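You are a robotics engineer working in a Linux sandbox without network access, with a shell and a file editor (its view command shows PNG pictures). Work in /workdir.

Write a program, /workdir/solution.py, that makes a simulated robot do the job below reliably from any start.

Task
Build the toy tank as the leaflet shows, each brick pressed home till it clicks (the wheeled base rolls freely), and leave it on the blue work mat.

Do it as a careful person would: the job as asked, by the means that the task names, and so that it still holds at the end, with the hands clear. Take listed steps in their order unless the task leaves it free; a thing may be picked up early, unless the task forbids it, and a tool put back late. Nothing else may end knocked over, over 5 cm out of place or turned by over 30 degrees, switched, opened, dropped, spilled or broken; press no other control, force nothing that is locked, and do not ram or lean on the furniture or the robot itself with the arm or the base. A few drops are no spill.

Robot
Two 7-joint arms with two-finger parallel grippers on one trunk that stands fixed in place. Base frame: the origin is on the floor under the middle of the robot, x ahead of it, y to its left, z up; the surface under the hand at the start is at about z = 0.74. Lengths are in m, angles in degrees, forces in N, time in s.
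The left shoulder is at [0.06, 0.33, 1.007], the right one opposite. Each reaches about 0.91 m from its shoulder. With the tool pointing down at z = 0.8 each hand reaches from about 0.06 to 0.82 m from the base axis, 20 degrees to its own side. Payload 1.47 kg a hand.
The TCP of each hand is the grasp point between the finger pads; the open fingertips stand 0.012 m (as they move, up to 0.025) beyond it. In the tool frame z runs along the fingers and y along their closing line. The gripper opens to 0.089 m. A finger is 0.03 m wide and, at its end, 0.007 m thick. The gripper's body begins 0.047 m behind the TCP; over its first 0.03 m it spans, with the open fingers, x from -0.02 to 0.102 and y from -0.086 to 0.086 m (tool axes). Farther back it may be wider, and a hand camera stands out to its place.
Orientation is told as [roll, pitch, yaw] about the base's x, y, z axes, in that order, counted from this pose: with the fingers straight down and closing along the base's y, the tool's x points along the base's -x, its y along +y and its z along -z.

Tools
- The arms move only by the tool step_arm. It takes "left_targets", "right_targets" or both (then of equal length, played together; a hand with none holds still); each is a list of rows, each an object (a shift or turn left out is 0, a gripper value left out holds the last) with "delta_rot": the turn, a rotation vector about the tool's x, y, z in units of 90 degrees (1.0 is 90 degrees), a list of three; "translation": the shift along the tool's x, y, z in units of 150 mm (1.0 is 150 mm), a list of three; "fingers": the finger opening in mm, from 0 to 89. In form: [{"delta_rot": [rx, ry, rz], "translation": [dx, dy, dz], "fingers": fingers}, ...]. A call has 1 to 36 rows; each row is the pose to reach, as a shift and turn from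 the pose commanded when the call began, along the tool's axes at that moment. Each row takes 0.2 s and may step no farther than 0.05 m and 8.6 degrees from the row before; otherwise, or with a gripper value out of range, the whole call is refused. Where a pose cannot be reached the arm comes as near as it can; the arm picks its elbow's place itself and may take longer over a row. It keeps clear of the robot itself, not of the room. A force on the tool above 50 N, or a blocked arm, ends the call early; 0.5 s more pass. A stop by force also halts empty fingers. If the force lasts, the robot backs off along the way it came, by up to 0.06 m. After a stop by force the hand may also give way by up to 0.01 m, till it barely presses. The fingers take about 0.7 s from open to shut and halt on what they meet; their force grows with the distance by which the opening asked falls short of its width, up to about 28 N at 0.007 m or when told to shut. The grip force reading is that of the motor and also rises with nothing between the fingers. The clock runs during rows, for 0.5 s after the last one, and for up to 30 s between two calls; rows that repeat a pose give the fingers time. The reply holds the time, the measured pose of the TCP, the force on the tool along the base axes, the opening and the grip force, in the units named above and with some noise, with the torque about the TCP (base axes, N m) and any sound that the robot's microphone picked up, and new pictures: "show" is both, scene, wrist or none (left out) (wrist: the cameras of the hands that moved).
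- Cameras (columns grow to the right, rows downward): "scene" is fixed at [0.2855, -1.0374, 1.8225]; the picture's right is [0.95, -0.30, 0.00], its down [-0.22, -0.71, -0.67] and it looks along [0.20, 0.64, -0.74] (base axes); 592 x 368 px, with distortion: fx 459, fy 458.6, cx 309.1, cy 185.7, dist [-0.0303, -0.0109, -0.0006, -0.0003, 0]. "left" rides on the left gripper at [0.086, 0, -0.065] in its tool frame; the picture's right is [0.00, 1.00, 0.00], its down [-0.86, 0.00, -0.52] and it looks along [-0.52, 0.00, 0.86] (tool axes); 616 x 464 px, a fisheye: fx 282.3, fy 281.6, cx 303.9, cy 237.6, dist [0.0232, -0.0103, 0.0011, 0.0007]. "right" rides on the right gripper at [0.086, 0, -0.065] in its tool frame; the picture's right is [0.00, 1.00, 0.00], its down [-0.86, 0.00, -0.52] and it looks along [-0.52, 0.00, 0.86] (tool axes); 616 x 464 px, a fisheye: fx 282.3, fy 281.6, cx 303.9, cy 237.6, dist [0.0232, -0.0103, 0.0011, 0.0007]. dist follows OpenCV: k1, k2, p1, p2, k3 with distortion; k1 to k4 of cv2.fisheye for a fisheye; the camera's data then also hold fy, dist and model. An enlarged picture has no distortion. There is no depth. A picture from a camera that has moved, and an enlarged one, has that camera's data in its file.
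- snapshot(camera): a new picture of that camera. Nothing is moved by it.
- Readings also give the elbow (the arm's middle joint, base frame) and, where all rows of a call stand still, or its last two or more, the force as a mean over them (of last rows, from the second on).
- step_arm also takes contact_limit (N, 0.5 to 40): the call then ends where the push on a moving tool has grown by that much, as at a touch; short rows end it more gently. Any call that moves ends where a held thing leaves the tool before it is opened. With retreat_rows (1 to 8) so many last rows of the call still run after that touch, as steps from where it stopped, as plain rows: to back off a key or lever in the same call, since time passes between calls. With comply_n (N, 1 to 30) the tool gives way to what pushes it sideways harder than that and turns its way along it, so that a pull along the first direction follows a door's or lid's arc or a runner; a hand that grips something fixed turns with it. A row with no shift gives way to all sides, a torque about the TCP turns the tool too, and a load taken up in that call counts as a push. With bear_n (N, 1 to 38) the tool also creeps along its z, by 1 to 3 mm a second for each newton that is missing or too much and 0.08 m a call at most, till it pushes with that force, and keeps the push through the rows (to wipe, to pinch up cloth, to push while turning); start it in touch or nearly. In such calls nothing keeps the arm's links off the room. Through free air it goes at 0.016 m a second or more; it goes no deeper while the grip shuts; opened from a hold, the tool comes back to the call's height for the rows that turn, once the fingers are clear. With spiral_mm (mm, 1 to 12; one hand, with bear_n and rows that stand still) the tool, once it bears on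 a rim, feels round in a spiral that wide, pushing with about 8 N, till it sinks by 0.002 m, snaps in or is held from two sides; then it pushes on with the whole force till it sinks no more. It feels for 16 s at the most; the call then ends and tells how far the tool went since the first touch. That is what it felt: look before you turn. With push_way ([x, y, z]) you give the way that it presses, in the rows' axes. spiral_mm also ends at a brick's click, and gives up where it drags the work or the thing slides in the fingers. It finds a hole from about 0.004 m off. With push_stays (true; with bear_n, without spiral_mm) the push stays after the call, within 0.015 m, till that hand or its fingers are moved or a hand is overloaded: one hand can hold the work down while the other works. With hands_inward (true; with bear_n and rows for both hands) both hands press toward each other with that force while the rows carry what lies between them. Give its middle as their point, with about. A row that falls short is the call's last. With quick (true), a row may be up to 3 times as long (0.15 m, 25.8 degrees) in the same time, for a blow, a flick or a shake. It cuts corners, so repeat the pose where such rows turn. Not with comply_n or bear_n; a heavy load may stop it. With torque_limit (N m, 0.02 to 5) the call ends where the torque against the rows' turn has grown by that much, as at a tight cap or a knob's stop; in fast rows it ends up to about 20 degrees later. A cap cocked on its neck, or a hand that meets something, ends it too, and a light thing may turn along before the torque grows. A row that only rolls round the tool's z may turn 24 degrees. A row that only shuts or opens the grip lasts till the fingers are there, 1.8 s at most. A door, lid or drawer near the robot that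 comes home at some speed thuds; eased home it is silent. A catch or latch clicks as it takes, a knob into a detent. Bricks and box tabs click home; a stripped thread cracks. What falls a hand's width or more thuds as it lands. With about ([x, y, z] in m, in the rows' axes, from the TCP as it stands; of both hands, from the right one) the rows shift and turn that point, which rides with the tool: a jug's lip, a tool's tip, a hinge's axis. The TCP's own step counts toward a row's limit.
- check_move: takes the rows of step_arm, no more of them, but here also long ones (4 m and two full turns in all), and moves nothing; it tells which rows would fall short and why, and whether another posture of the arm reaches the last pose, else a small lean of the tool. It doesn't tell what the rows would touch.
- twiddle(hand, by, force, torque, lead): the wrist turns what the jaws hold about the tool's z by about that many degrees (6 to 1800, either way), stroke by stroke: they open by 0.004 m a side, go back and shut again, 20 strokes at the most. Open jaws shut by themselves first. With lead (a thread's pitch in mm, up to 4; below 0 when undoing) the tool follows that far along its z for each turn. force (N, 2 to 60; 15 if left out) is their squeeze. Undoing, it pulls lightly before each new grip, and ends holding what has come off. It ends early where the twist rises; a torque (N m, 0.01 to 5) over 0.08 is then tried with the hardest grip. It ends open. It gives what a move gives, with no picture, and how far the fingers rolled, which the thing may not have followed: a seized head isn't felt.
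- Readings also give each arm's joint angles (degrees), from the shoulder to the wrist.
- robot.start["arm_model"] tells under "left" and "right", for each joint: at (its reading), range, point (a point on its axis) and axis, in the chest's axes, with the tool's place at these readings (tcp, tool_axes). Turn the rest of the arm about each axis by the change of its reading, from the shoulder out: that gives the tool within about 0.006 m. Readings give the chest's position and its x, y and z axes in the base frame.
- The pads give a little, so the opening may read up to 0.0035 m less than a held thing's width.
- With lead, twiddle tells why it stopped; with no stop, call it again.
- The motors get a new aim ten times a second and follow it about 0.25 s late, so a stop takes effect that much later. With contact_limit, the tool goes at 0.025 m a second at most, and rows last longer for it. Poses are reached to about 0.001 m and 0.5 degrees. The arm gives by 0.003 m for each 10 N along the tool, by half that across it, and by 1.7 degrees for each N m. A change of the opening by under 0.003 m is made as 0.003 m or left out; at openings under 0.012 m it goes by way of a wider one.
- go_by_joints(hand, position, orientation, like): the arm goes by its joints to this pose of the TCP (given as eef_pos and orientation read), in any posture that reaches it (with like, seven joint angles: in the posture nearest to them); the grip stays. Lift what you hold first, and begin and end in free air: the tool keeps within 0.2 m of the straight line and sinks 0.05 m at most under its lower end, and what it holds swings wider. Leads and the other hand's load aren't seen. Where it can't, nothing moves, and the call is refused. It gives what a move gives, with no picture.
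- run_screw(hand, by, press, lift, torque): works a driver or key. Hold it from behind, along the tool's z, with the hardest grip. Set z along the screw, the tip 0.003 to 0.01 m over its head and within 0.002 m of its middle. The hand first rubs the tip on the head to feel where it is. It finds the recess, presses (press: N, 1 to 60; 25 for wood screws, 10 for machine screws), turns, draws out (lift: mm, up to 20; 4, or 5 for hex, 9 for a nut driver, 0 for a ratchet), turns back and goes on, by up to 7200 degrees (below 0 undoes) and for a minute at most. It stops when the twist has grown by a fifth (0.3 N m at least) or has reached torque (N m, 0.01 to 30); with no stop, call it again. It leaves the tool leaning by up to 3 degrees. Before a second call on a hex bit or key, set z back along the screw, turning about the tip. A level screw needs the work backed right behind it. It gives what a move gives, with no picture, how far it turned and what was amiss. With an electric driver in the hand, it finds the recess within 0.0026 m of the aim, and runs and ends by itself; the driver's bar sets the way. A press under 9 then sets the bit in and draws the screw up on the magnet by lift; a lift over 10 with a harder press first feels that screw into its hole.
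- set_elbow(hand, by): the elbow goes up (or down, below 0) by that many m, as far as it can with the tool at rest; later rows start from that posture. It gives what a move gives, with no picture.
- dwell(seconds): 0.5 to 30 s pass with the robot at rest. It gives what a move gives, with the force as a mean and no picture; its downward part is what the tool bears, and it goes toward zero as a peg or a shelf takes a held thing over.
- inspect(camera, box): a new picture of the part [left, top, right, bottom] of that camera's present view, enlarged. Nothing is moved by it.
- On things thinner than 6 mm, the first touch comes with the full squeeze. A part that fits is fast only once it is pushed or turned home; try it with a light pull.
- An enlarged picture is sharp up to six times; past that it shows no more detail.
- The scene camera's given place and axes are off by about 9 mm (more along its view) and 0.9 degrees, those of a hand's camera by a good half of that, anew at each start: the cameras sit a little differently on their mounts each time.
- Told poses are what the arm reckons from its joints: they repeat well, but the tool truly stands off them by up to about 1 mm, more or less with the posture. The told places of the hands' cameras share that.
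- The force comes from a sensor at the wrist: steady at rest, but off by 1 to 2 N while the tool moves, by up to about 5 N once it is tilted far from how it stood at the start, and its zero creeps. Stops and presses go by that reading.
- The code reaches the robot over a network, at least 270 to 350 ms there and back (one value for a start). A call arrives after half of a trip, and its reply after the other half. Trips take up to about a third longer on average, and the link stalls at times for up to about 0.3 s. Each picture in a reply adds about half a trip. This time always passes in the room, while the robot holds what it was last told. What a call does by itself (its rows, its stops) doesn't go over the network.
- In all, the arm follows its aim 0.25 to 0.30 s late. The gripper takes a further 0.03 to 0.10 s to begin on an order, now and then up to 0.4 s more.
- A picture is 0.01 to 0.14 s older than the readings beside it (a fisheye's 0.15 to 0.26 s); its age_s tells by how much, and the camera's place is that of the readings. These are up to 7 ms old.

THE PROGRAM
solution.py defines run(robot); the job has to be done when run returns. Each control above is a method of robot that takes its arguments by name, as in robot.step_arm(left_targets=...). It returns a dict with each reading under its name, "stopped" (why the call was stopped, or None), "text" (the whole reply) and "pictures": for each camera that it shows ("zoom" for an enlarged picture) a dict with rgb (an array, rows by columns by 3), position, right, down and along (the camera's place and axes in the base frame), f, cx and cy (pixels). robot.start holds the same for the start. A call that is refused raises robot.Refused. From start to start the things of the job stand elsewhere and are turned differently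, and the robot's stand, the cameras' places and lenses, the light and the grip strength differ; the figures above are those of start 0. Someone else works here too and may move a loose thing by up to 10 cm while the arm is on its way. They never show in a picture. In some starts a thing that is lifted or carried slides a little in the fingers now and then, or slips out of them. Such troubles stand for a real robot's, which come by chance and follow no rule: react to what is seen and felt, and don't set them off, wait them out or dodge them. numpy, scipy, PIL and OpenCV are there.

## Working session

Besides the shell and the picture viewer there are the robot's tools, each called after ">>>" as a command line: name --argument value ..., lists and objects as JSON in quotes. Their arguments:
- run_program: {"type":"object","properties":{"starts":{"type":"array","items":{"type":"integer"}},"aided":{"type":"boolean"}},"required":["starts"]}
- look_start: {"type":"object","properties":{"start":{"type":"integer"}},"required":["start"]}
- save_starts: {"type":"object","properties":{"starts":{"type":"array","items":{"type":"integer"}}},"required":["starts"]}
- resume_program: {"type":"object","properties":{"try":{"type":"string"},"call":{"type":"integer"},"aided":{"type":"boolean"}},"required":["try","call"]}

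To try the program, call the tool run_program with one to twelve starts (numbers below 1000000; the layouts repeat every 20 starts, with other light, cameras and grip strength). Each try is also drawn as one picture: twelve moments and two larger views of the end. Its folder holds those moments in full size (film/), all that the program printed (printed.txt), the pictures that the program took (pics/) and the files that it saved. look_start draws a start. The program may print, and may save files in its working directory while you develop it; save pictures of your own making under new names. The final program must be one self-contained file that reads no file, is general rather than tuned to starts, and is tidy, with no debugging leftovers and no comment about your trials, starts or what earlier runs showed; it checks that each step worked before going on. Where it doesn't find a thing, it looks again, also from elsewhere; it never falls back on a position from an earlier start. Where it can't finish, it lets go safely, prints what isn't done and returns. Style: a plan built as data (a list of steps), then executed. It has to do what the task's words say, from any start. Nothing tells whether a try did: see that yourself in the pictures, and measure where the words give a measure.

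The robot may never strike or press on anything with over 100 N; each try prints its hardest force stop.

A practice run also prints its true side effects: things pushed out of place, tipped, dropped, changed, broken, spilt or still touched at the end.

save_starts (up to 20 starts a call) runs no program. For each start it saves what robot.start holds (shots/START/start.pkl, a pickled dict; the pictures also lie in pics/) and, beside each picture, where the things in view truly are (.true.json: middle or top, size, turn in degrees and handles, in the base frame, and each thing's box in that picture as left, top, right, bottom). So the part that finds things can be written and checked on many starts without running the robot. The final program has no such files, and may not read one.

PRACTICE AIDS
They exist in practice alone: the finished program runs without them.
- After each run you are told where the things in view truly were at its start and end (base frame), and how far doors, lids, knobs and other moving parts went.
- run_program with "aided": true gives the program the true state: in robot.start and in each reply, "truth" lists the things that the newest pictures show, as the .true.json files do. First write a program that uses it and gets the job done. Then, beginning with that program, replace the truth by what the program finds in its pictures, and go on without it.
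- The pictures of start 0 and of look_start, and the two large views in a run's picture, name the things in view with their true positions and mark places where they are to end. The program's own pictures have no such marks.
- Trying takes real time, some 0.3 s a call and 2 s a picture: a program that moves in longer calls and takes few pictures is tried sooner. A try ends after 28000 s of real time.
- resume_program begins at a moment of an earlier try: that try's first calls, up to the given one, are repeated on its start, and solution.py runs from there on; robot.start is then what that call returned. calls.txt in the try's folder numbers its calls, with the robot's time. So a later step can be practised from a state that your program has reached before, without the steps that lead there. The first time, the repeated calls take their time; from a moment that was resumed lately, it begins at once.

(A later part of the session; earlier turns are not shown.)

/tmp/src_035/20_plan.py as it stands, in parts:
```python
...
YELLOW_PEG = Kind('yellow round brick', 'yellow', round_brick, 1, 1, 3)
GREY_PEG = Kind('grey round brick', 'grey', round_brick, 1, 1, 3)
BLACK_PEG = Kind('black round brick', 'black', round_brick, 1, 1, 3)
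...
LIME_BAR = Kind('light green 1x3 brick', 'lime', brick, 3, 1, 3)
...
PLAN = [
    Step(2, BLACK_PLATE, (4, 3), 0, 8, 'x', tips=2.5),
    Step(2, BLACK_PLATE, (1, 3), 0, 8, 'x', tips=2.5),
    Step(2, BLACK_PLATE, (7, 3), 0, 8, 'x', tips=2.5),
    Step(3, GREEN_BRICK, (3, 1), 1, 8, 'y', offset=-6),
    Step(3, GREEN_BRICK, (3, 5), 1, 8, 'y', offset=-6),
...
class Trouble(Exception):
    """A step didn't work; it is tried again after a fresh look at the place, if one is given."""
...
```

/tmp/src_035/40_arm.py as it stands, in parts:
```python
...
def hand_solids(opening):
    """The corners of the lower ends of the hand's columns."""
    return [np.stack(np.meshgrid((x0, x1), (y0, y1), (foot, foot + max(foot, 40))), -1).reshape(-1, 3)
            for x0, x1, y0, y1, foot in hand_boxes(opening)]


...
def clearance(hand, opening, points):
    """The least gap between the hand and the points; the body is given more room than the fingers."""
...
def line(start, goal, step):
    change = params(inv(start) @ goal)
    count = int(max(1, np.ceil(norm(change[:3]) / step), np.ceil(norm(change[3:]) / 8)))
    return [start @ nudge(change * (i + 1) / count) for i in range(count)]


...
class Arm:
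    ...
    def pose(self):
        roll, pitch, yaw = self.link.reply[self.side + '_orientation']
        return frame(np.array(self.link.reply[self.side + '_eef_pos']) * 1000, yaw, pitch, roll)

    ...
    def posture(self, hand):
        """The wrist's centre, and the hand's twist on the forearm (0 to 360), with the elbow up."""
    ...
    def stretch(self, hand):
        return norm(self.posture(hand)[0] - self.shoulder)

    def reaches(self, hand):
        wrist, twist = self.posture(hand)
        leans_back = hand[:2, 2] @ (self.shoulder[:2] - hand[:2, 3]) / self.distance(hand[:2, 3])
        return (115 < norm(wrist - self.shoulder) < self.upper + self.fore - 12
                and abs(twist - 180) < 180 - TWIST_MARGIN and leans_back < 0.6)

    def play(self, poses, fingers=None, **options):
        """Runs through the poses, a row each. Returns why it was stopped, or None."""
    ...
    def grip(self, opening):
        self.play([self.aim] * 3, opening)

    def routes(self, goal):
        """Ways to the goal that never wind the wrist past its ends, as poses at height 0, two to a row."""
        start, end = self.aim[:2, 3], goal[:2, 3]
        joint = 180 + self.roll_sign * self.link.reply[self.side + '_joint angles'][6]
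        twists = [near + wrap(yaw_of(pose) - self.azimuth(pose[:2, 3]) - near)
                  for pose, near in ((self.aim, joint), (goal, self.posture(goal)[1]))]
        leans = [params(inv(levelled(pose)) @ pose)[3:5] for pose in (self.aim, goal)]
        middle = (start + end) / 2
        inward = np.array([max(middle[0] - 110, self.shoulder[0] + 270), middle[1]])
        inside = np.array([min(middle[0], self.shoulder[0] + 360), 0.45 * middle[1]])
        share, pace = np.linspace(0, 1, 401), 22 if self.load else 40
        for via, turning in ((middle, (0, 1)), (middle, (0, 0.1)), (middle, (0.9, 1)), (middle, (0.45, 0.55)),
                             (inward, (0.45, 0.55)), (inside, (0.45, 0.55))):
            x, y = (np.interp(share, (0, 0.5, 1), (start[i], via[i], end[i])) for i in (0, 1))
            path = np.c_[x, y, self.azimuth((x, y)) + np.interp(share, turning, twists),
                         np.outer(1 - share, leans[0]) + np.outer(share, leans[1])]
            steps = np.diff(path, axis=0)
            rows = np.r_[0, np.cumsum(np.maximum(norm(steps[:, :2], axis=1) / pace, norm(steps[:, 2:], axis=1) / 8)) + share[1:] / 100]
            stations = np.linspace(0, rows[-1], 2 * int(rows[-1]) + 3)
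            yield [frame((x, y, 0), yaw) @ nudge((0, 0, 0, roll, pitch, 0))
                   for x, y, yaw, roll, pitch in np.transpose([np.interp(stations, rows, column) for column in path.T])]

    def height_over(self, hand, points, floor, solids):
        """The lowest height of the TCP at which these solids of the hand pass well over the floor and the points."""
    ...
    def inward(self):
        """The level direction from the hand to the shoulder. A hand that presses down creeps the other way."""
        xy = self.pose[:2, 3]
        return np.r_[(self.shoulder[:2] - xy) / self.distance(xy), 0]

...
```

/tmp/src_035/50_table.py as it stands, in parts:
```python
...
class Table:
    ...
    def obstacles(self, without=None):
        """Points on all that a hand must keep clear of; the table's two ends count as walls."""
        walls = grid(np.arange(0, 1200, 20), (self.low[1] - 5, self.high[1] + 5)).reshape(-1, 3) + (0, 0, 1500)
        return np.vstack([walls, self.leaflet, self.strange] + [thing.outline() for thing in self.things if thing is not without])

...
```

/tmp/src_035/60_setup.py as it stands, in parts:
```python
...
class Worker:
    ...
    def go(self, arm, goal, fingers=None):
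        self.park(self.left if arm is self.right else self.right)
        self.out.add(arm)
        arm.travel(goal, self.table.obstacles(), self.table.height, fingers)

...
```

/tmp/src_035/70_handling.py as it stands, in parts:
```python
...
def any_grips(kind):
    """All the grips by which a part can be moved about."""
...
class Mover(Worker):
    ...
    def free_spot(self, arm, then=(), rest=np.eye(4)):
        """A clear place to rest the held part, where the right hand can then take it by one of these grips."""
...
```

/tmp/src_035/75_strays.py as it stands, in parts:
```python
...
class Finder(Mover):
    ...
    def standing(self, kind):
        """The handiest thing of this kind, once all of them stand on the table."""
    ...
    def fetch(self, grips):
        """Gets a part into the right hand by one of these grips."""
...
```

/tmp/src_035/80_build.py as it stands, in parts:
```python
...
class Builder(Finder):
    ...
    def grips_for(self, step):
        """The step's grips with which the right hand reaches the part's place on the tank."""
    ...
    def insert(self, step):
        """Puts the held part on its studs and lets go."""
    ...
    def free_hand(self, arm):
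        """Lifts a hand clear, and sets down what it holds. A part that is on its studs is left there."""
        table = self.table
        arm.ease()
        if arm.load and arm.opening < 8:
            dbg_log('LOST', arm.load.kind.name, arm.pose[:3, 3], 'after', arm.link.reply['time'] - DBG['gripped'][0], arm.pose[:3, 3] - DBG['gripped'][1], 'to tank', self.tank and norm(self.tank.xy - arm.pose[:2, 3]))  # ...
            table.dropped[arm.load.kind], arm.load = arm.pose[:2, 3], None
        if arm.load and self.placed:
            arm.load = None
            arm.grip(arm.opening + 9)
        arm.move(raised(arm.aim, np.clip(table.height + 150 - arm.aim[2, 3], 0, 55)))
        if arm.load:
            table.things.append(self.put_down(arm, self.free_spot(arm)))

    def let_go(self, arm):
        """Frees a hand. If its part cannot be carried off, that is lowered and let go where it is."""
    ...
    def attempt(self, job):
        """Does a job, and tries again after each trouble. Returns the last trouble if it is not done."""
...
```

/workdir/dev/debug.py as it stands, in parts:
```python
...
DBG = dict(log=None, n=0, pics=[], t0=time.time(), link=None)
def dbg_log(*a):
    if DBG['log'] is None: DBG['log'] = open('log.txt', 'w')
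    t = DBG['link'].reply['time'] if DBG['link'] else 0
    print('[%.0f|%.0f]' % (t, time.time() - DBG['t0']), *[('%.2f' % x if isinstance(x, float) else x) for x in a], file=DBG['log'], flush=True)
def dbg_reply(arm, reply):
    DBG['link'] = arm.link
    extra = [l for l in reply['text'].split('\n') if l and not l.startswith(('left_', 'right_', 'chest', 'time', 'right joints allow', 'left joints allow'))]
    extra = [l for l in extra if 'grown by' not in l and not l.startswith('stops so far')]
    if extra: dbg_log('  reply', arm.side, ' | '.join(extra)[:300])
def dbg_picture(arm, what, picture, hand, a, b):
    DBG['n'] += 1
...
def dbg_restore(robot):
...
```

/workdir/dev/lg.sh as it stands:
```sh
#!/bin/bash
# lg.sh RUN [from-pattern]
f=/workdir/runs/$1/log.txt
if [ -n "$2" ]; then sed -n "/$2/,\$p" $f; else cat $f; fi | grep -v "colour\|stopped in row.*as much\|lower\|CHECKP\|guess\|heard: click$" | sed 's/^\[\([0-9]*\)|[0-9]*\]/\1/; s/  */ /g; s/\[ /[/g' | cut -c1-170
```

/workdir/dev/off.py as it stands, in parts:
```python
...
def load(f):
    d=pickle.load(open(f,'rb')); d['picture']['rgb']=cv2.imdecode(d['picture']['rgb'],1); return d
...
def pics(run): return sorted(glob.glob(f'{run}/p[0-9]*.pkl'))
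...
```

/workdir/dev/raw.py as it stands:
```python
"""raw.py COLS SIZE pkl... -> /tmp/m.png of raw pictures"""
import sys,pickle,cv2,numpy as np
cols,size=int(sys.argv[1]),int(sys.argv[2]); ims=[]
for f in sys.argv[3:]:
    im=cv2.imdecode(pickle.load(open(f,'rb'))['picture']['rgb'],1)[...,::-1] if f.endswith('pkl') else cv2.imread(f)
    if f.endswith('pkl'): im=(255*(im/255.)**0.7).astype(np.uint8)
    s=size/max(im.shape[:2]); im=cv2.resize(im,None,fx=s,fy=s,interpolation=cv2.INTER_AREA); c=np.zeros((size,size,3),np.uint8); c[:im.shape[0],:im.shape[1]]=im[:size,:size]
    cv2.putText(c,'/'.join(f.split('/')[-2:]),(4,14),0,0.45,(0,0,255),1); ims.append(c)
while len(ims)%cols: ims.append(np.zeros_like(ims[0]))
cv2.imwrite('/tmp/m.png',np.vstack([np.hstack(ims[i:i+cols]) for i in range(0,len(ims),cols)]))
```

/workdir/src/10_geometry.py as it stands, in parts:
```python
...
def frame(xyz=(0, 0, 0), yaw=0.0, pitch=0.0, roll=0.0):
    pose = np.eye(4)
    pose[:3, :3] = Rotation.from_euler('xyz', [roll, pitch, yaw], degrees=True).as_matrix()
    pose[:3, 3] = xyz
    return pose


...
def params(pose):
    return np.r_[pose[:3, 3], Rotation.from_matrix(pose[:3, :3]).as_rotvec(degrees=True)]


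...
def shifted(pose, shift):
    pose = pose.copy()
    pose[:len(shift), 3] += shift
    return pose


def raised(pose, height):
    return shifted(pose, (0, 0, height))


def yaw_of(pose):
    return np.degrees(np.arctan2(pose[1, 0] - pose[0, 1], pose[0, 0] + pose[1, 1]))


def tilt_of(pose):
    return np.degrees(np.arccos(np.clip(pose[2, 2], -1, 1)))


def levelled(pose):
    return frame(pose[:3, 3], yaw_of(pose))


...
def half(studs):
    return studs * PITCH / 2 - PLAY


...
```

>>> resume_program --try "035_start31" --call 143

```text
start 31: the program ran to its end; ended at 380 s after 91 calls; force stops 0; side effects: none; picture: runs/036_start31/film.png
truly, at the start (base frame, m): blue work mat top [0.5, -0.2, 0.742], turned -90.0 degrees; dark grey wheeled base middle [0.564, -0.53, 0.758], turned -167.0 degrees; black two-by-six building plate middle [0.545, 0.016, 0.745], turned 56.0 degrees; black two-by-six building plate middle [0.368, -0.116, 0.747], turned 6.0 degrees; black two-by-six building plate middle [0.534, -0.409, 0.745], turned 137.0 degrees; green two-by-six brick middle [0.6, 0.202, 0.752], turned 79.0 degrees; green two-by-six brick middle [0.509, 0.191, 0.752], turned -149.0 degrees; yellow round brick middle [0.449, -0.052, 0.752], turned -163.0 degrees; yellow round brick middle [0.306, -0.648, 0.752], turned 117.0 degrees; green two-by-four sloped brick middle [0.449, 0.072, 0.752], turned 108.0 degrees; beige two-by-four building plate middle [0.37, -0.588, 0.745], turned 42.0 degrees; grey round brick middle [0.33, -0.275, 0.752], turned 164.0 degrees; light green two-by-four sloped brick middle [0.526, -0.672, 0.752], turned 45.0 degrees; light green two-by-four brick middle [0.454, 0.32, 0.752], turned 143.0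 degrees; brown round brick middle [0.443, -0.675, 0.752], turned -173.0 degrees; dark grey one-by-eight brick middle [0.321, -0.446, 0.752], turned 68.0 degrees
truly, at the end (base frame, m): blue work mat top [0.5, -0.2, 0.742], turned -90.0 degrees; dark grey wheeled base middle [0.48, -0.199, 0.76], turned -73.0 degrees; black two-by-six building plate middle [0.545, 0.016, 0.745], turned 56.0 degrees; black two-by-six building plate middle [0.368, -0.116, 0.747], turned 6.0 degrees; black two-by-six building plate middle [0.534, -0.409, 0.745], turned 137.0 degrees; green two-by-six brick middle [0.6, 0.202, 0.752], turned 79.0 degrees; green two-by-six brick middle [0.509, 0.191, 0.752], turned -149.0 degrees; yellow round brick middle [0.449, -0.052, 0.752], turned -163.0 degrees; yellow round brick middle [0.358, -0.697, 0.748], turned 47.0 degrees; green two-by-four sloped brick middle [0.449, 0.072, 0.752], turned 108.0 degrees; beige two-by-four building plate middle [0.37, -0.588, 0.745], turned 42.0 degrees; grey round brick middle [0.33, -0.275, 0.752], turned 164.0 degrees; light green two-by-four brick middle [0.454, 0.32, 0.752], turned 143.0 degrees; dark grey one-by-eight brick middle [0.321, -0.446, 0.752], turned 68.0 degrees; light green one-by-three brick middle [0.36, -0.007, 0.752], turned 18.0 degrees; black round brick middle [0.508, 0.128, 0.752], turned -179.0 degrees
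```

```bash
cd /workdir; dev/lg.sh 036_start31 | grep -v "elbow\|reply" | head -90; ls runs/036_start31 | grep -v pkl | tr '\n' ' '
```

```text
223 TEST yellow round brick 55 35 (0, 0)
223 fetch yellow round brick [306.68 -647.95] 0 31.60 7.95
230 close look yellow round brick [-0.44 1.48 0.06 -0.03 0.06 3. ] 0.79
236 table touch True -0.17 [-0.1 0.1 0.3]
239 gripped 15.60 15.60 28.20 [-0.61 -0.48 0.03 -0.1 0.1 0.3 ]
247 TROUBLE TEST the held thing left the tool
249 LOST yellow round brick [319.5 -661.3 794.4] after 9.80 [13.4 -14. 24.3] to tank 489.57
251 TROUBLE no free way for the right hand
254 TROUBLE no free way for the right hand
258 TROUBLE no free way for the right hand
261 TROUBLE no free way for the right hand
264 TROUBLE no free way for the right hand
268 TROUBLE no free way for the right hand
271 TROUBLE no free way for the right hand
271 TEST FAILED no free way for the right hand
274 TEST grey round brick 0 50 (0, 90)
274 fetch grey round brick [330.61 -275.57] 180 31.60 7.97
274 TROUBLE no free way for the right hand
278 TEST grey round brick 0 50 (0, 90)
278 fetch grey round brick [330.61 -275.57] 180 31.60 7.97
278 TROUBLE no free way for the right hand
281 TEST grey round brick 0 50 (0, 90)
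281 fetch grey round brick [330.61 -275.57] 180 31.60 7.97
281 TROUBLE no free way for the right hand
284 TEST grey round brick 0 50 (0, 90)
284 fetch grey round brick [330.61 -275.57] 180 31.60 7.97
284 TROUBLE no free way for the right hand
287 TEST grey round brick 0 50 (0, 90)
287 fetch grey round brick [330.61 -275.57] 180 31.60 7.97
287 TROUBLE no free way for the right hand
290 TEST grey round brick 0 50 (0, 90)
290 fetch grey round brick [330.61 -275.57] 180 31.60 7.97
290 TROUBLE no free way for the right hand
294 TEST grey round brick 0 50 (0, 90)
294 fetch grey round brick [330.61 -275.57] 180 31.60 7.97
294 TROUBLE no free way for the right hand
297 TEST grey round brick 0 50 (0, 90)
297 fetch grey round brick [330.61 -275.57] 180 31.60 7.97
297 TROUBLE no free way for the right hand
297 TEST FAILED no free way for the right hand
300 TEST light green 1x3 brick 55 35 (0, 0)
300 fetch light green 1x3 brick [361.31 -5.68] 0 63.60 7.59
300 TROUBLE no free way for the right hand
303 TEST light green 1x3 brick 55 35 (0, 0)
303 fetch light green 1x3 brick [361.31 -5.68] 0 63.60 7.59
303 TROUBLE no free way for the right hand
307 TEST light green 1x3 brick 55 35 (0, 0)
307 fetch light green 1x3 brick [361.31 -5.68] 0 63.60 7.59
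307 TROUBLE no free way for the right hand
310 TEST light green 1x3 brick 55 35 (0, 0)
310 fetch light green 1x3 brick [361.31 -5.68] 0 63.60 7.59
310 TROUBLE no free way for the right hand
314 TEST light green 1x3 brick 55 35 (0, 0)
314 fetch light green 1x3 brick [361.31 -5.68] 0 63.60 7.59
314 TROUBLE no free way for the right hand
317 TEST light green 1x3 brick 55 35 (0, 0)
317 fetch light green 1x3 brick [361.31 -5.68] 0 63.60 7.59
317 TROUBLE no free way for the right hand
320 TEST light green 1x3 brick 55 35 (0, 0)
320 fetch light green 1x3 brick [361.31 -5.68] 0 63.60 7.59
320 TROUBLE no free way for the right hand
324 TEST light green 1x3 brick 55 35 (0, 0)
324 fetch light green 1x3 brick [361.31 -5.68] 0 63.60 7.59
324 TROUBLE no free way for the right hand
324 TEST FAILED no free way for the right hand
327 TEST dark grey 1x8 brick 55 40 (0, 0)
327 fetch dark grey 1x8 brick [322.02 -444.88] 0 31.60 7.42
327 TROUBLE no free way for the right hand
330 TEST dark grey 1x8 brick 55 40 (0, 0)
330 fetch dark grey 1x8 brick [322.02 -444.88] 0 31.60 7.42
330 TROUBLE no free way for the right hand
334 TEST dark grey 1x8 brick 55 40 (0, 0)
334 fetch dark grey 1x8 brick [322.02 -444.88] 0 31.60 7.42
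334 TROUBLE no free way for the right hand
337 TEST dark grey 1x8 brick 55 40 (0, 0)
337 fetch dark grey 1x8 brick [322.02 -444.88] 0 31.60 7.42
337 TROUBLE no free way for the right hand
340 TEST dark grey 1x8 brick 55 40 (0, 0)
340 fetch dark grey 1x8 brick [322.02 -444.88] 0 31.60 7.42
340 TROUBLE no free way for the right hand
344 TEST dark grey 1x8 brick 55 40 (0, 0)
344 fetch dark grey 1x8 brick [322.02 -444.88] 0 31.60 7.42
344 TROUBLE no free way for the right hand
347 TEST dark grey 1x8 brick 55 40 (0, 0)
347 fetch dark grey 1x8 brick [322.02 -444.88] 0 31.60 7.42
347 TROUBLE no free way for the right hand
350 TEST dark grey 1x8 brick 55 40 (0, 0)
350 fetch dark grey 1x8 brick [322.02 -444.88] 0 31.60 7.42
350 TROUBLE no free way for the right hand
350 TEST FAILED no free way for the right hand
calls.txt film film.png log.txt pics printed.txt solution.py v001_pick.jpg 
```

```bash
cd /workdir; cat dev/off.py; tail -5 runs/036_start31/calls.txt | cut -c1-400; sed -n 10,16p runs/036_start31/calls.txt | cut -c1-300; ls shots | head -3
```

```text
"""offline helpers: exec(open('dev/off.py').read())"""
import glob,pickle,sys,os,re
exec(''.join(open(f).read() for f in sorted(glob.glob('/workdir/src/*.py'))))
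exec(open('/workdir/dev/debug.py').read())
def dbg_log(*a):
    if DBG.get('say'): print(*[('%.2f' % x if isinstance(x, float) else x) for x in a])
def load(f):
    d=pickle.load(open(f,'rb')); d['picture']['rgb']=cv2.imdecode(d['picture']['rgb'],1); return d
def view_of(d):
    if d['what']=='wide': return Overview(d['picture'],d['hand']@d['mount'],d['a'])
    return (Closeup if d['what']=='zoom' else WideView)(d['picture'],d['hand'],d['hand']@d['mount'],finger_shape(d['opening']))
def pics(run): return sorted(glob.glob(f'{run}/p[0-9]*.pkl'))
KIND={k.name:k for k in [BASE]+[s.kind for s in PLAN]}
230 373.5 s step_arm
231 375.3 s step_arm
232 376.8 s step_arm
233 378.6 s step_arm
234 380.1 s step_arm
10 13.4 s step_arm
11 15.2 s step_arm
12 16.6 s set_elbow
13 17.0 s snapshot
14 19.6 s step_arm
15 22.1 s step_arm
16 25.6 s step_arm
0
1
10
```

View /workdir/runs/036_start31/film.png

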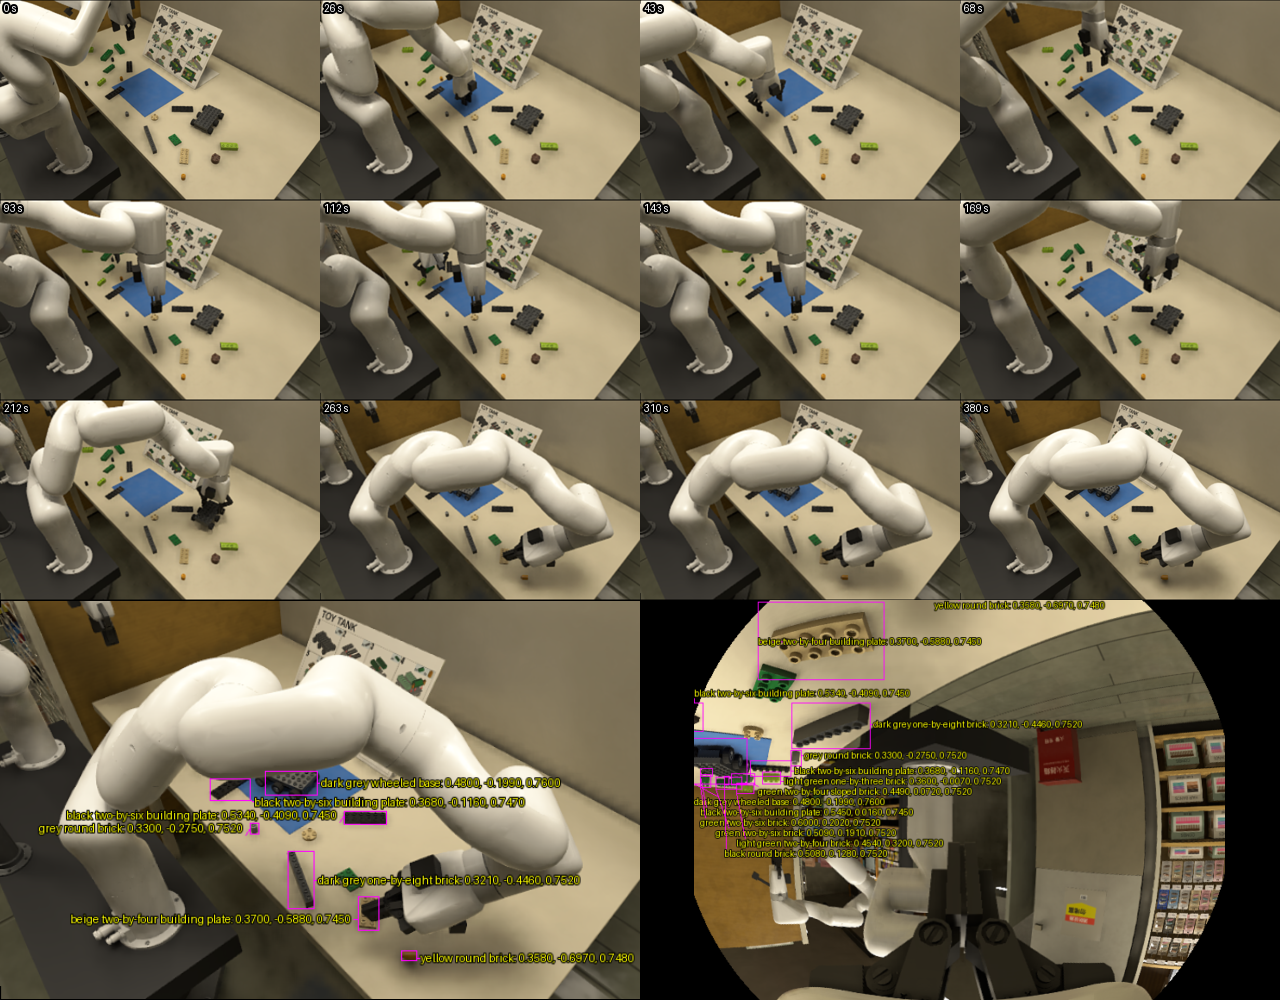

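```bash
cd /workdir; cat >> dev/off.py <<'EOF'
class FakeRobot:
    class Refused(Exception): pass
    def __init__(self, start=11): self.start = pickle.load(open(f'/workdir/shots/{start}/start.pkl', 'rb'))
def restore(ck):
    global CK
    CK = open(ck, 'rb').read()
    return dbg_restore(FakeRobot(0))
EOF
cat > /tmp/a.py <<'EOF'
exec(open('dev/off.py').read())
w,n=restore('runs/035_start31/ck143.pkl')
d=load('runs/036_start31/p001.pkl'); a=w.right
print(w.table.low,w.table.high,a.shoulder,a.upper+a.fore, params(d['hand']), d['joints'])
h=frame((306,-647,800),yaw_of(d['hand']))@frame((0,0,-24))@frame(pitch=55)@frame((0,0,24))
for z in (0,55,95):
    hh=raised(h,z); print(a.stretch(hh),a.posture(hh), a.height_over(hh,w.table.obstacles(),740,hand_solids(89)), a.height_over(hh,w.table.obstacles(),740,hand_solids(0)))
EOF
python /tmp/a.py
```

```text
[ 260.29 -805.73] [957.77 493.67] [  60.03 -329.88 1007.  ] 648.769565782128 [ 307.3  -648.4   825.1    -0.17   -0.07  135.3 ] [-33.9, 1.3, -18.3, 141.8, 0.9, 36.9, -8.1]
221.38271944141528 (array([ 191.58, -507.28,  991.66]), np.float64(345.6545487064545)) 773.6944892099622 780.5200488025396
213.36765479542072 (array([ 204.93, -483.69, 1036.52]), np.float64(323.7047321539672)) 773.6944892099622 780.5200488025396
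191.4874252606977 (array([ 207.87, -446.42, 1042.07]), np.float64(284.62867785981905)) 773.6944892099622 780.5200488025396
```

```bash
cd /workdir; python - <<'EOF'
import sys; sys.path.insert(0,'dev'); from ed import *
sub('80_build.py',"""        arm.move(raised(arm.aim, np.clip(table.height + 150 - arm.aim[2, 3], 0, 55)))
        if arm.load:
            table.things""","""        arm.move(raised(arm.aim, np.clip(table.height + 150 - arm.aim[2, 3], 0, 55)))
        if tilt_of(arm.aim) > 5 and all(map(arm.reaches, line(arm.aim, levelled(arm.aim), 20))):
            arm.move(levelled(arm.aim))
        if arm.load:
            table.things""")
sub('40_arm.py',"""                         np.outer(1 - share, leans[0]) + np.outer(share, leans[1])]""","""                         leans[0] + np.outer(np.interp(share, turning, (0, 1)), leans[1] - leans[0])]""")
EOF
cat > dev/t_drop.py <<'EOF'
def dbg_let_fall(w, pitch, height, move=(0, 0)):
    arm = w.right
    spot = w.free_spot(arm)
    hand = raised(spot @ inv(arm.load.pose), height)
    options = [frame(hand[:3, 3] - (0, 0, 24), yaw_of(hand) + turn) @ frame(pitch=pitch) @ frame((0, 0, 24)) for turn in range(0, 360, 30)]
    options = [g for g in options if arm.reaches(g) and abs(arm.posture(g)[1] - 180) < 140 and arm.stretch(g) < 580 and clearance(g, 60, w.table.obstacles()) > 15]
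    goal = min(options, key=lambda g: abs(g[:3, 2] @ arm.inward()))
    w.go(arm, goal)
    end = shifted(arm.aim, move)
    arm.play(line(arm.aim, end, 22) + [end] * 2, arm.opening + 25)
    arm.grip(0)
    raise Trouble('TEST the held thing left the tool')
def run(robot):
    w, n = dbg_restore(robot)
    for kind, pitch, height, move in TESTS:
        state = {}
        def job():
            if not state:
                dbg_log('TEST', kind.name, pitch, height, move)
                step = next(s for s in PLAN if s.kind is kind)
                grips = w.grips_for(step) if abs(pitch) < 1 else [g for g in any_grips(kind) if g.pitch == 0 and g.skew == 0 and g.offset == 0 and (kind.round or g.across == ('x' if kind.half[0] > kind.half[1] else 'y') or kind.half.max() > 35)]
                w.fetch(grips)
                state['go'] = 1
                dbg_let_fall(w, pitch, height, move=move)
            t = w.standing(kind)
            dbg_log('TEST DONE', kind.name, t.pose[:3, 3])
        t = w.attempt(job)
        if t:
            dbg_log('TEST FAILED', t)
            return
EOF
cat > /tmp/tests.py <<'EOF'
TESTS = [(YELLOW_PEG, 50, 25, (0, 0)), (LIME_BAR, 55, 30, (0, 0)), (GREY_PEG, 0, 50, (0, 90)), (BLACK_PEG, 50, 25, (0, 0))]
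EOF
python dev/build.py runs/035_start31/ck143.pkl dev/t_drop.py /tmp/tests.py
```

```text
(no output)
```

>>> resume_program --try "035_start31" --call 143

```text
start 31: the program ran to its end; ended at 620 s after 169 calls; force stops 0; side effects: none; picture: runs/037_start31/film.png
truly, at the start (base frame, m): blue work mat top [0.5, -0.2, 0.742], turned -90.0 degrees; dark grey wheeled base middle [0.564, -0.53, 0.758], turned -167.0 degrees; black two-by-six building plate middle [0.545, 0.016, 0.745], turned 56.0 degrees; black two-by-six building plate middle [0.368, -0.116, 0.747], turned 6.0 degrees; black two-by-six building plate middle [0.534, -0.409, 0.745], turned 137.0 degrees; green two-by-six brick middle [0.6, 0.202, 0.752], turned 79.0 degrees; green two-by-six brick middle [0.509, 0.191, 0.752], turned -149.0 degrees; yellow round brick middle [0.449, -0.052, 0.752], turned -163.0 degrees; yellow round brick middle [0.306, -0.648, 0.752], turned 117.0 degrees; green two-by-four sloped brick middle [0.449, 0.072, 0.752], turned 108.0 degrees; beige two-by-four building plate middle [0.37, -0.588, 0.745], turned 42.0 degrees; grey round brick middle [0.33, -0.275, 0.752], turned 164.0 degrees; light green two-by-four sloped brick middle [0.526, -0.672, 0.752], turned 45.0 degrees; light green two-by-four brick middle [0.454, 0.32, 0.752], turned 143.0 degrees; brown round brick middle [0.443, -0.675, 0.752], turned -173.0 degrees; dark grey one-by-eight brick middle [0.321, -0.446, 0.752], turned 68.0 degrees
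truly, at the end (base frame, m): blue work mat top [0.5, -0.2, 0.742], turned -90.0 degrees; dark grey wheeled base middle [0.48, -0.199, 0.76], turned -73.0 degrees; black two-by-six building plate middle [0.545, 0.016, 0.745], turned 56.0 degrees; black two-by-six building plate middle [0.368, -0.116, 0.747], turned 6.0 degrees; black two-by-six building plate middle [0.534, -0.409, 0.745], turned 137.0 degrees; green two-by-six brick middle [0.6, 0.202, 0.752], turned 79.0 degrees; green two-by-six brick middle [0.509, 0.191, 0.752], turned -149.0 degrees; yellow round brick middle [0.449, -0.052, 0.752], turned -163.0 degrees; yellow round brick middle [0.573, -0.346, 0.752], turned -127.0 degrees; green two-by-four sloped brick middle [0.449, 0.072, 0.752], turned 108.0 degrees; beige two-by-four building plate middle [0.37, -0.588, 0.745], turned 42.0 degrees; grey round brick middle [0.326, -0.256, 0.748], turned -164.0 degrees; light green two-by-four sloped brick middle [0.526, -0.672, 0.752], turned 45.0 degrees; light green two-by-four brick middle [0.454, 0.32, 0.752], turned 143.0 degrees; brown round brick middle [0.443, -0.675, 0.752], turned -173.0 degrees; dark grey one-by-eight brick middle [0.321, -0.446, 0.752], turned 68.0 degrees
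```

```bash
cd /workdir; dev/lg.sh 037_start31 | grep -v "elbow\|reply\|  stray\| stray " | head -90; ls runs/037_start31 | grep -v pkl | tr '\n' ' '
```

```text
223 TEST yellow round brick 50 25 (0, 0)
223 fetch yellow round brick [306.68 -647.95] 0 31.60 7.95
230 close look yellow round brick [-0.44 1.49 0.06 -0.03 0.05 3. ] 0.81
236 table touch True -0.17 [0. 0.2 0.5]
239 gripped 15.60 15.60 28.20 [-0.76 -0.2 -0.27 -0.1 0.1 0.3 ]
250 TROUBLE TEST the held thing left the tool
252 LOST yellow round brick [318. -635.3 786.2] after 12.10 [12. 12.3 16.4] to tank 465.60
266 found 3 ('beige 2x4 plate', array([370.91, -587.55, 740.06]), np.float64(131.8))
266 found 3 None
270 hunt yellow round brick [335.66 -621.19] 0 [347.98 -602.89 758.09 127.52 53.89 -74.59]
270 stand up right yellow round brick 23.45 -28.25 pick [322.26 -609.97 775.07 -14.02 -34.6 132.23] put [13.54 2.12 33.86 0. 0. 0. ] up [-1. 0. 0.]
279 close look [-0.87 3.13 1.21 1.47 1.98 0.26] 0.32
279 TROUBLE the yellow round brick is not where it was
290 found 7 ('beige 2x4 plate', array([370.45, -587.93, 739.85]), np.float64(131.7))
290 found 7 None
294 found 9 ('beige 2x4 plate', array([370.51, -587.9 , 739.86]), np.float64(131.7))
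294 found 9 None
298 hunt yellow round brick [331.9 -616.3] 0 None
302 hunt yellow round brick [347.98 -602.89] 0 None
313 hunt yellow round brick [331.9 -616.3] 150 [338.37 -612.55 763.74 -179.69 0. 1.14]
313 TROUBLE the yellow round brick cannot be gripped as it lies
354 found 14 ('beige 2x4 plate', array([370.53, -587.53, 739.91]), np.float64(131.7))
354 found 14 None
358 found 16 ('beige 2x4 plate', array([370.54, -587.69, 739.85]), np.float64(131.8))
358 found 16 None
358 found 17 None
363 hunt yellow round brick [334.27 -618.13] 0 None
367 hunt yellow round brick [347.98 -602.89] 0 None
378 hunt yellow round brick [334.27 -618.13] 150 [334.38 -617.01 748.7 -27.85 56.44 44.83]
378 stand up right yellow round brick 15.60 -1.65 pick [351.6 -595.63 781.74 9.97 4.77 -128.55] put [15.67 0. 39.99 0. 70. 0. ] up [-0. -0. 1.]
388 close look [0.98 -0.9 0.12 -1.31 -5.63 0.28] 0.53
397 gripped 15.60 15.60 28.20 [0.39 0.47 0.01 0.01 0.13 -0.04]
414 found 23 ('beige round plate', array([410.85, -365.56, 740.13]), np.float64(-0.4))
414 found 23 None
414 found 24 None
418 hunt yellow round brick [574.8 -345.09] 0 None
423 hunt yellow round brick [412.24 -338.02] 0 None
428 hunt yellow round brick [570.29 -349.11] 0 None
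440 hunt yellow round brick [574.8 -345.09] 150 [574.23 -343.2 740.4 0.21 -0.64 -0. ]
440 TEST DONE yellow round brick [448.84 -51.02 740.24]
440 TEST light green 1x3 brick 55 30 (0, 0)
440 fetch light green 1x3 brick [361.31 -5.68] 0 63.60 7.59
451 close look light green 1x3 brick [1.94 0.48 -0.32 0.02 -0.01 0.12] 0.82
457 table touch True -0.07 [0.2 -0.2 1.2]
460 gripped 47.50 47.60 28.00 [-0.46 0.35 -0.74 -0.3 0.1 -0.31]
471 TROUBLE TEST the held thing left the tool
472 LOST light green 1x3 brick [340.4 -9. 788.4] after 12.00 [-19.4 -2.8 20.9] to tank 234.90
482 found 31 ('black round brick', array([295.38, 35.06, 740.32]), np.float64(-0.0))
482 found 31 None
482 found 32 None
482 found 33 None
482 found 34 None
497 hunt light green 1x3 brick [291.43 5.37] 0 [289.91 16.64 748.01 86.41 30.94 29.84]
497 stand up left light green 1x3 brick 47.60 -1.18 pick [314.83 -13.99 769.09 23.18 -10.3 127.07] put [21.35 -0. 39.33 -0. 70. 0. ] up [-0. 0. 1.]
517 close look [-0.34 0.08 -0.2 0.58 -0.26 0.42] 0.83
525 gripped 47.50 47.60 27.30 [0.48 -0.28 -0.16 -0.26 -0. -0.09]
548 found 38 ('light green 1x3 brick', array([332.15, 85.77, 739.99]), np.float64(158.7))
548 TEST DONE light green 1x3 brick [332.15 85.77 739.99]
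548 TEST grey round brick 0 50 (0, 90)
548 fetch grey round brick [330.61 -275.57] 180 31.60 7.97
560 close look grey round brick [-0.84 -1.13 0.01 0.02 0.01 0. ] 0.77
566 table touch True -0.07 [0.1 -0.1 0.6]
569 gripped 15.60 15.60 27.80 [-0.76 0.25 -0.37 0.3 -0.2 -0.3 ]
579 TROUBLE TEST the held thing left the tool
581 LOST grey round brick [332.9 -189. 820.6] after 11.50 [2.8 86.1 50.3] to tank 147.07
587 TROUBLE the right hand fell short
592 TROUBLE the right hand fell short
598 TROUBLE the right hand fell short
603 TROUBLE the right hand fell short
609 TROUBLE the right hand fell short
614 TROUBLE the right hand fell short
620 TROUBLE the right hand fell short
620 TEST FAILED the right hand fell short
calls.txt film film.png log.txt o003.jpg o007.jpg o009.jpg o014.jpg o017.jpg o024.jpg o034.jpg o038.jpg pics printed.txt solution.py v001_pick.jpg v004_stray.jpg v005_pick.jpg v010_stray.jpg v011_stray.jpg v012_stray.jpg v018_stray.jpg v019_stray.jpg v020_stray.jpg v021_pick.jpg v025_stray.jpg v026_stray.jpg v027_stray.jpg v028_stray.jpg v029_pick.jpg v035_stray.jpg v036_pick.jpg v039_pick.jpg 
```

```bash
cd /workdir; sed -n '/LOST grey/,$p' runs/037_start31/log.txt | cut -c1-420 | head -8; cd runs/037_start31; python ../../dev/raw.py 4 400 v004_stray.jpg v005_pick.jpg v010_stray.jpg v012_stray.jpg v020_stray.jpg v025_stray.jpg v028_stray.jpg v035_stray.jpg
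```

```text
[581|332] LOST grey round brick [ 332.9 -189.   820.6] after 11.50 [ 2.8 86.1 50.3] to tank 147.07
[586|335]   reply right right hand out of reach, approached as far as the arm can: row 10 (row 10: joint 6, 7 at its end (1 is at the shoulder); short by 0.001 m and 3.0 degrees)
[587|335]   reply right right hand out of reach, approached as far as the arm can: row 1 (row 1: joint 6, 7 at its end (1 is at the shoulder); short by 0.001 m and 3.0 degrees)
[587|335] TROUBLE the right hand fell short
[592|338]   reply right right hand out of reach, approached as far as the arm can: row 1 (row 1: joint 6, 7 at its end (1 is at the shoulder); short by 0.003 m and 2.0 degrees)
[592|338] TROUBLE the right hand fell short
[597|340]   reply right right hand out of reach, approached as far as the arm can: row 3 (row 3: joint 6, 7 at its end (1 is at the shoulder); short by 0.004 m and 2.0 degrees)
[598|341]   reply right right hand out of reach, approached as far as the arm can: row 1 (row 1: joint 6, 7 at its end (1 is at the shoulder); short by 0.003 m and 2.0 degrees)
```

View /tmp/m.png

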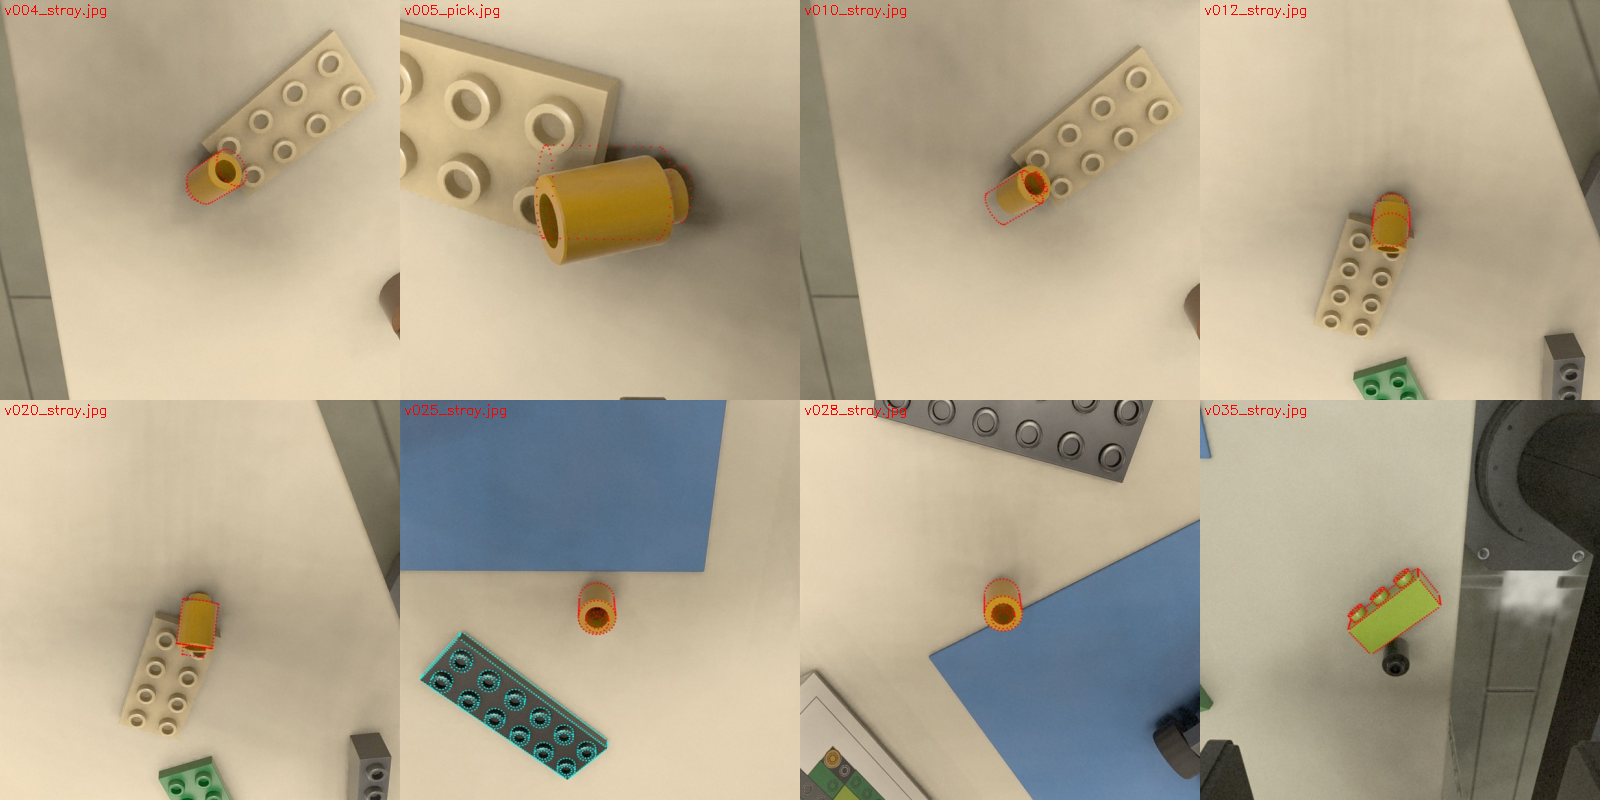

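```bash
cd /workdir; python - <<'EOF'
import re
s=open('dev/debug.py').read()
s=s.replace("""    if extra: dbg_log('  reply', arm.side, ' | '.join(extra)[:300])""","""    if extra: dbg_log('  reply', arm.side, ' | '.join(extra)[:300])
    if 'out of reach' in reply['text'] or DBG.get('joints'): dbg_log('  joints', np.array(reply[arm.side + '_joint angles']), params(arm.pose), 'twist', arm.posture(arm.pose)[1], np.array(reply[arm.side + '_elbow']) * 1000)""")
open('dev/debug.py','w').write(s)
EOF
tail -32 runs/037_start31/calls.txt | tr '\n' ';'; python - <<'EOF'
import pickle
s=pickle.load(open('/workdir/shots/0/start.pkl','rb'))
for side in ('left','right'): print(s['arm_model'][side]['range'])
exec(open('/workdir/dev/off.py').read())
for f in pics('/workdir/runs/037_start31')[-3:]:
    d=load(f); print(d['t'],d['side'],params(d['hand']),d['joints'])
EOF
```

```text
281 573.0 s step_arm;282 574.6 s set_elbow;283 577.0 s step_arm;284 579.2 s step_arm;285 580.8 s step_arm;286 582.7 s step_arm;287 585.6 s step_arm;288 586.7 s step_arm;289 588.2 s step_arm;290 589.8 s step_arm;291 591.2 s step_arm;292 592.4 s step_arm;293 593.9 s step_arm;294 595.4 s step_arm;295 596.9 s step_arm;296 598.0 s step_arm;297 599.5 s step_arm;298 601.0 s step_arm;299 602.1 s step_arm;300 603.2 s step_arm;301 604.7 s step_arm;302 606.2 s step_arm;303 607.7 s step_arm;304 608.9 s step_arm;305 610.4 s step_arm;306 611.9 s step_arm;307 613.4 s step_arm;308 614.5 s step_arm;309 616.0 s step_arm;310 617.5 s step_arm;311 618.6 s step_arm;312 619.8 s step_arm;[[-175.0, 175.0], [-116.0, 118.0], [-175.0, 175.0], [-3.0, 181.0], [-175.0, 175.0], [-95.0, 178.0], [-175.0, 175.0]]
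[[-175.0, 175.0], [-116.0, 118.0], [-175.0, 175.0], [-3.0, 181.0], [-175.0, 175.0], [-95.0, 178.0], [-175.0, 175.0]]
548.3 left [333.1   84.5  930.5   -0.08   0.24  89.8 ] [15.7, -19.1, 24.7, 140.8, 9.6, 57.0, -56.3]
548.3 left [333.1   84.5  930.5   -0.08   0.24  89.8 ] [15.7, -19.1, 24.7, 140.8, 9.6, 57.0, -56.3]
559.9 right [ 330.7  -275.3   825.8     0.09    0.45 -164.8 ] [-55.0, 14.8, 74.8, 137.7, 158.1, -40.3, -158.9]
```

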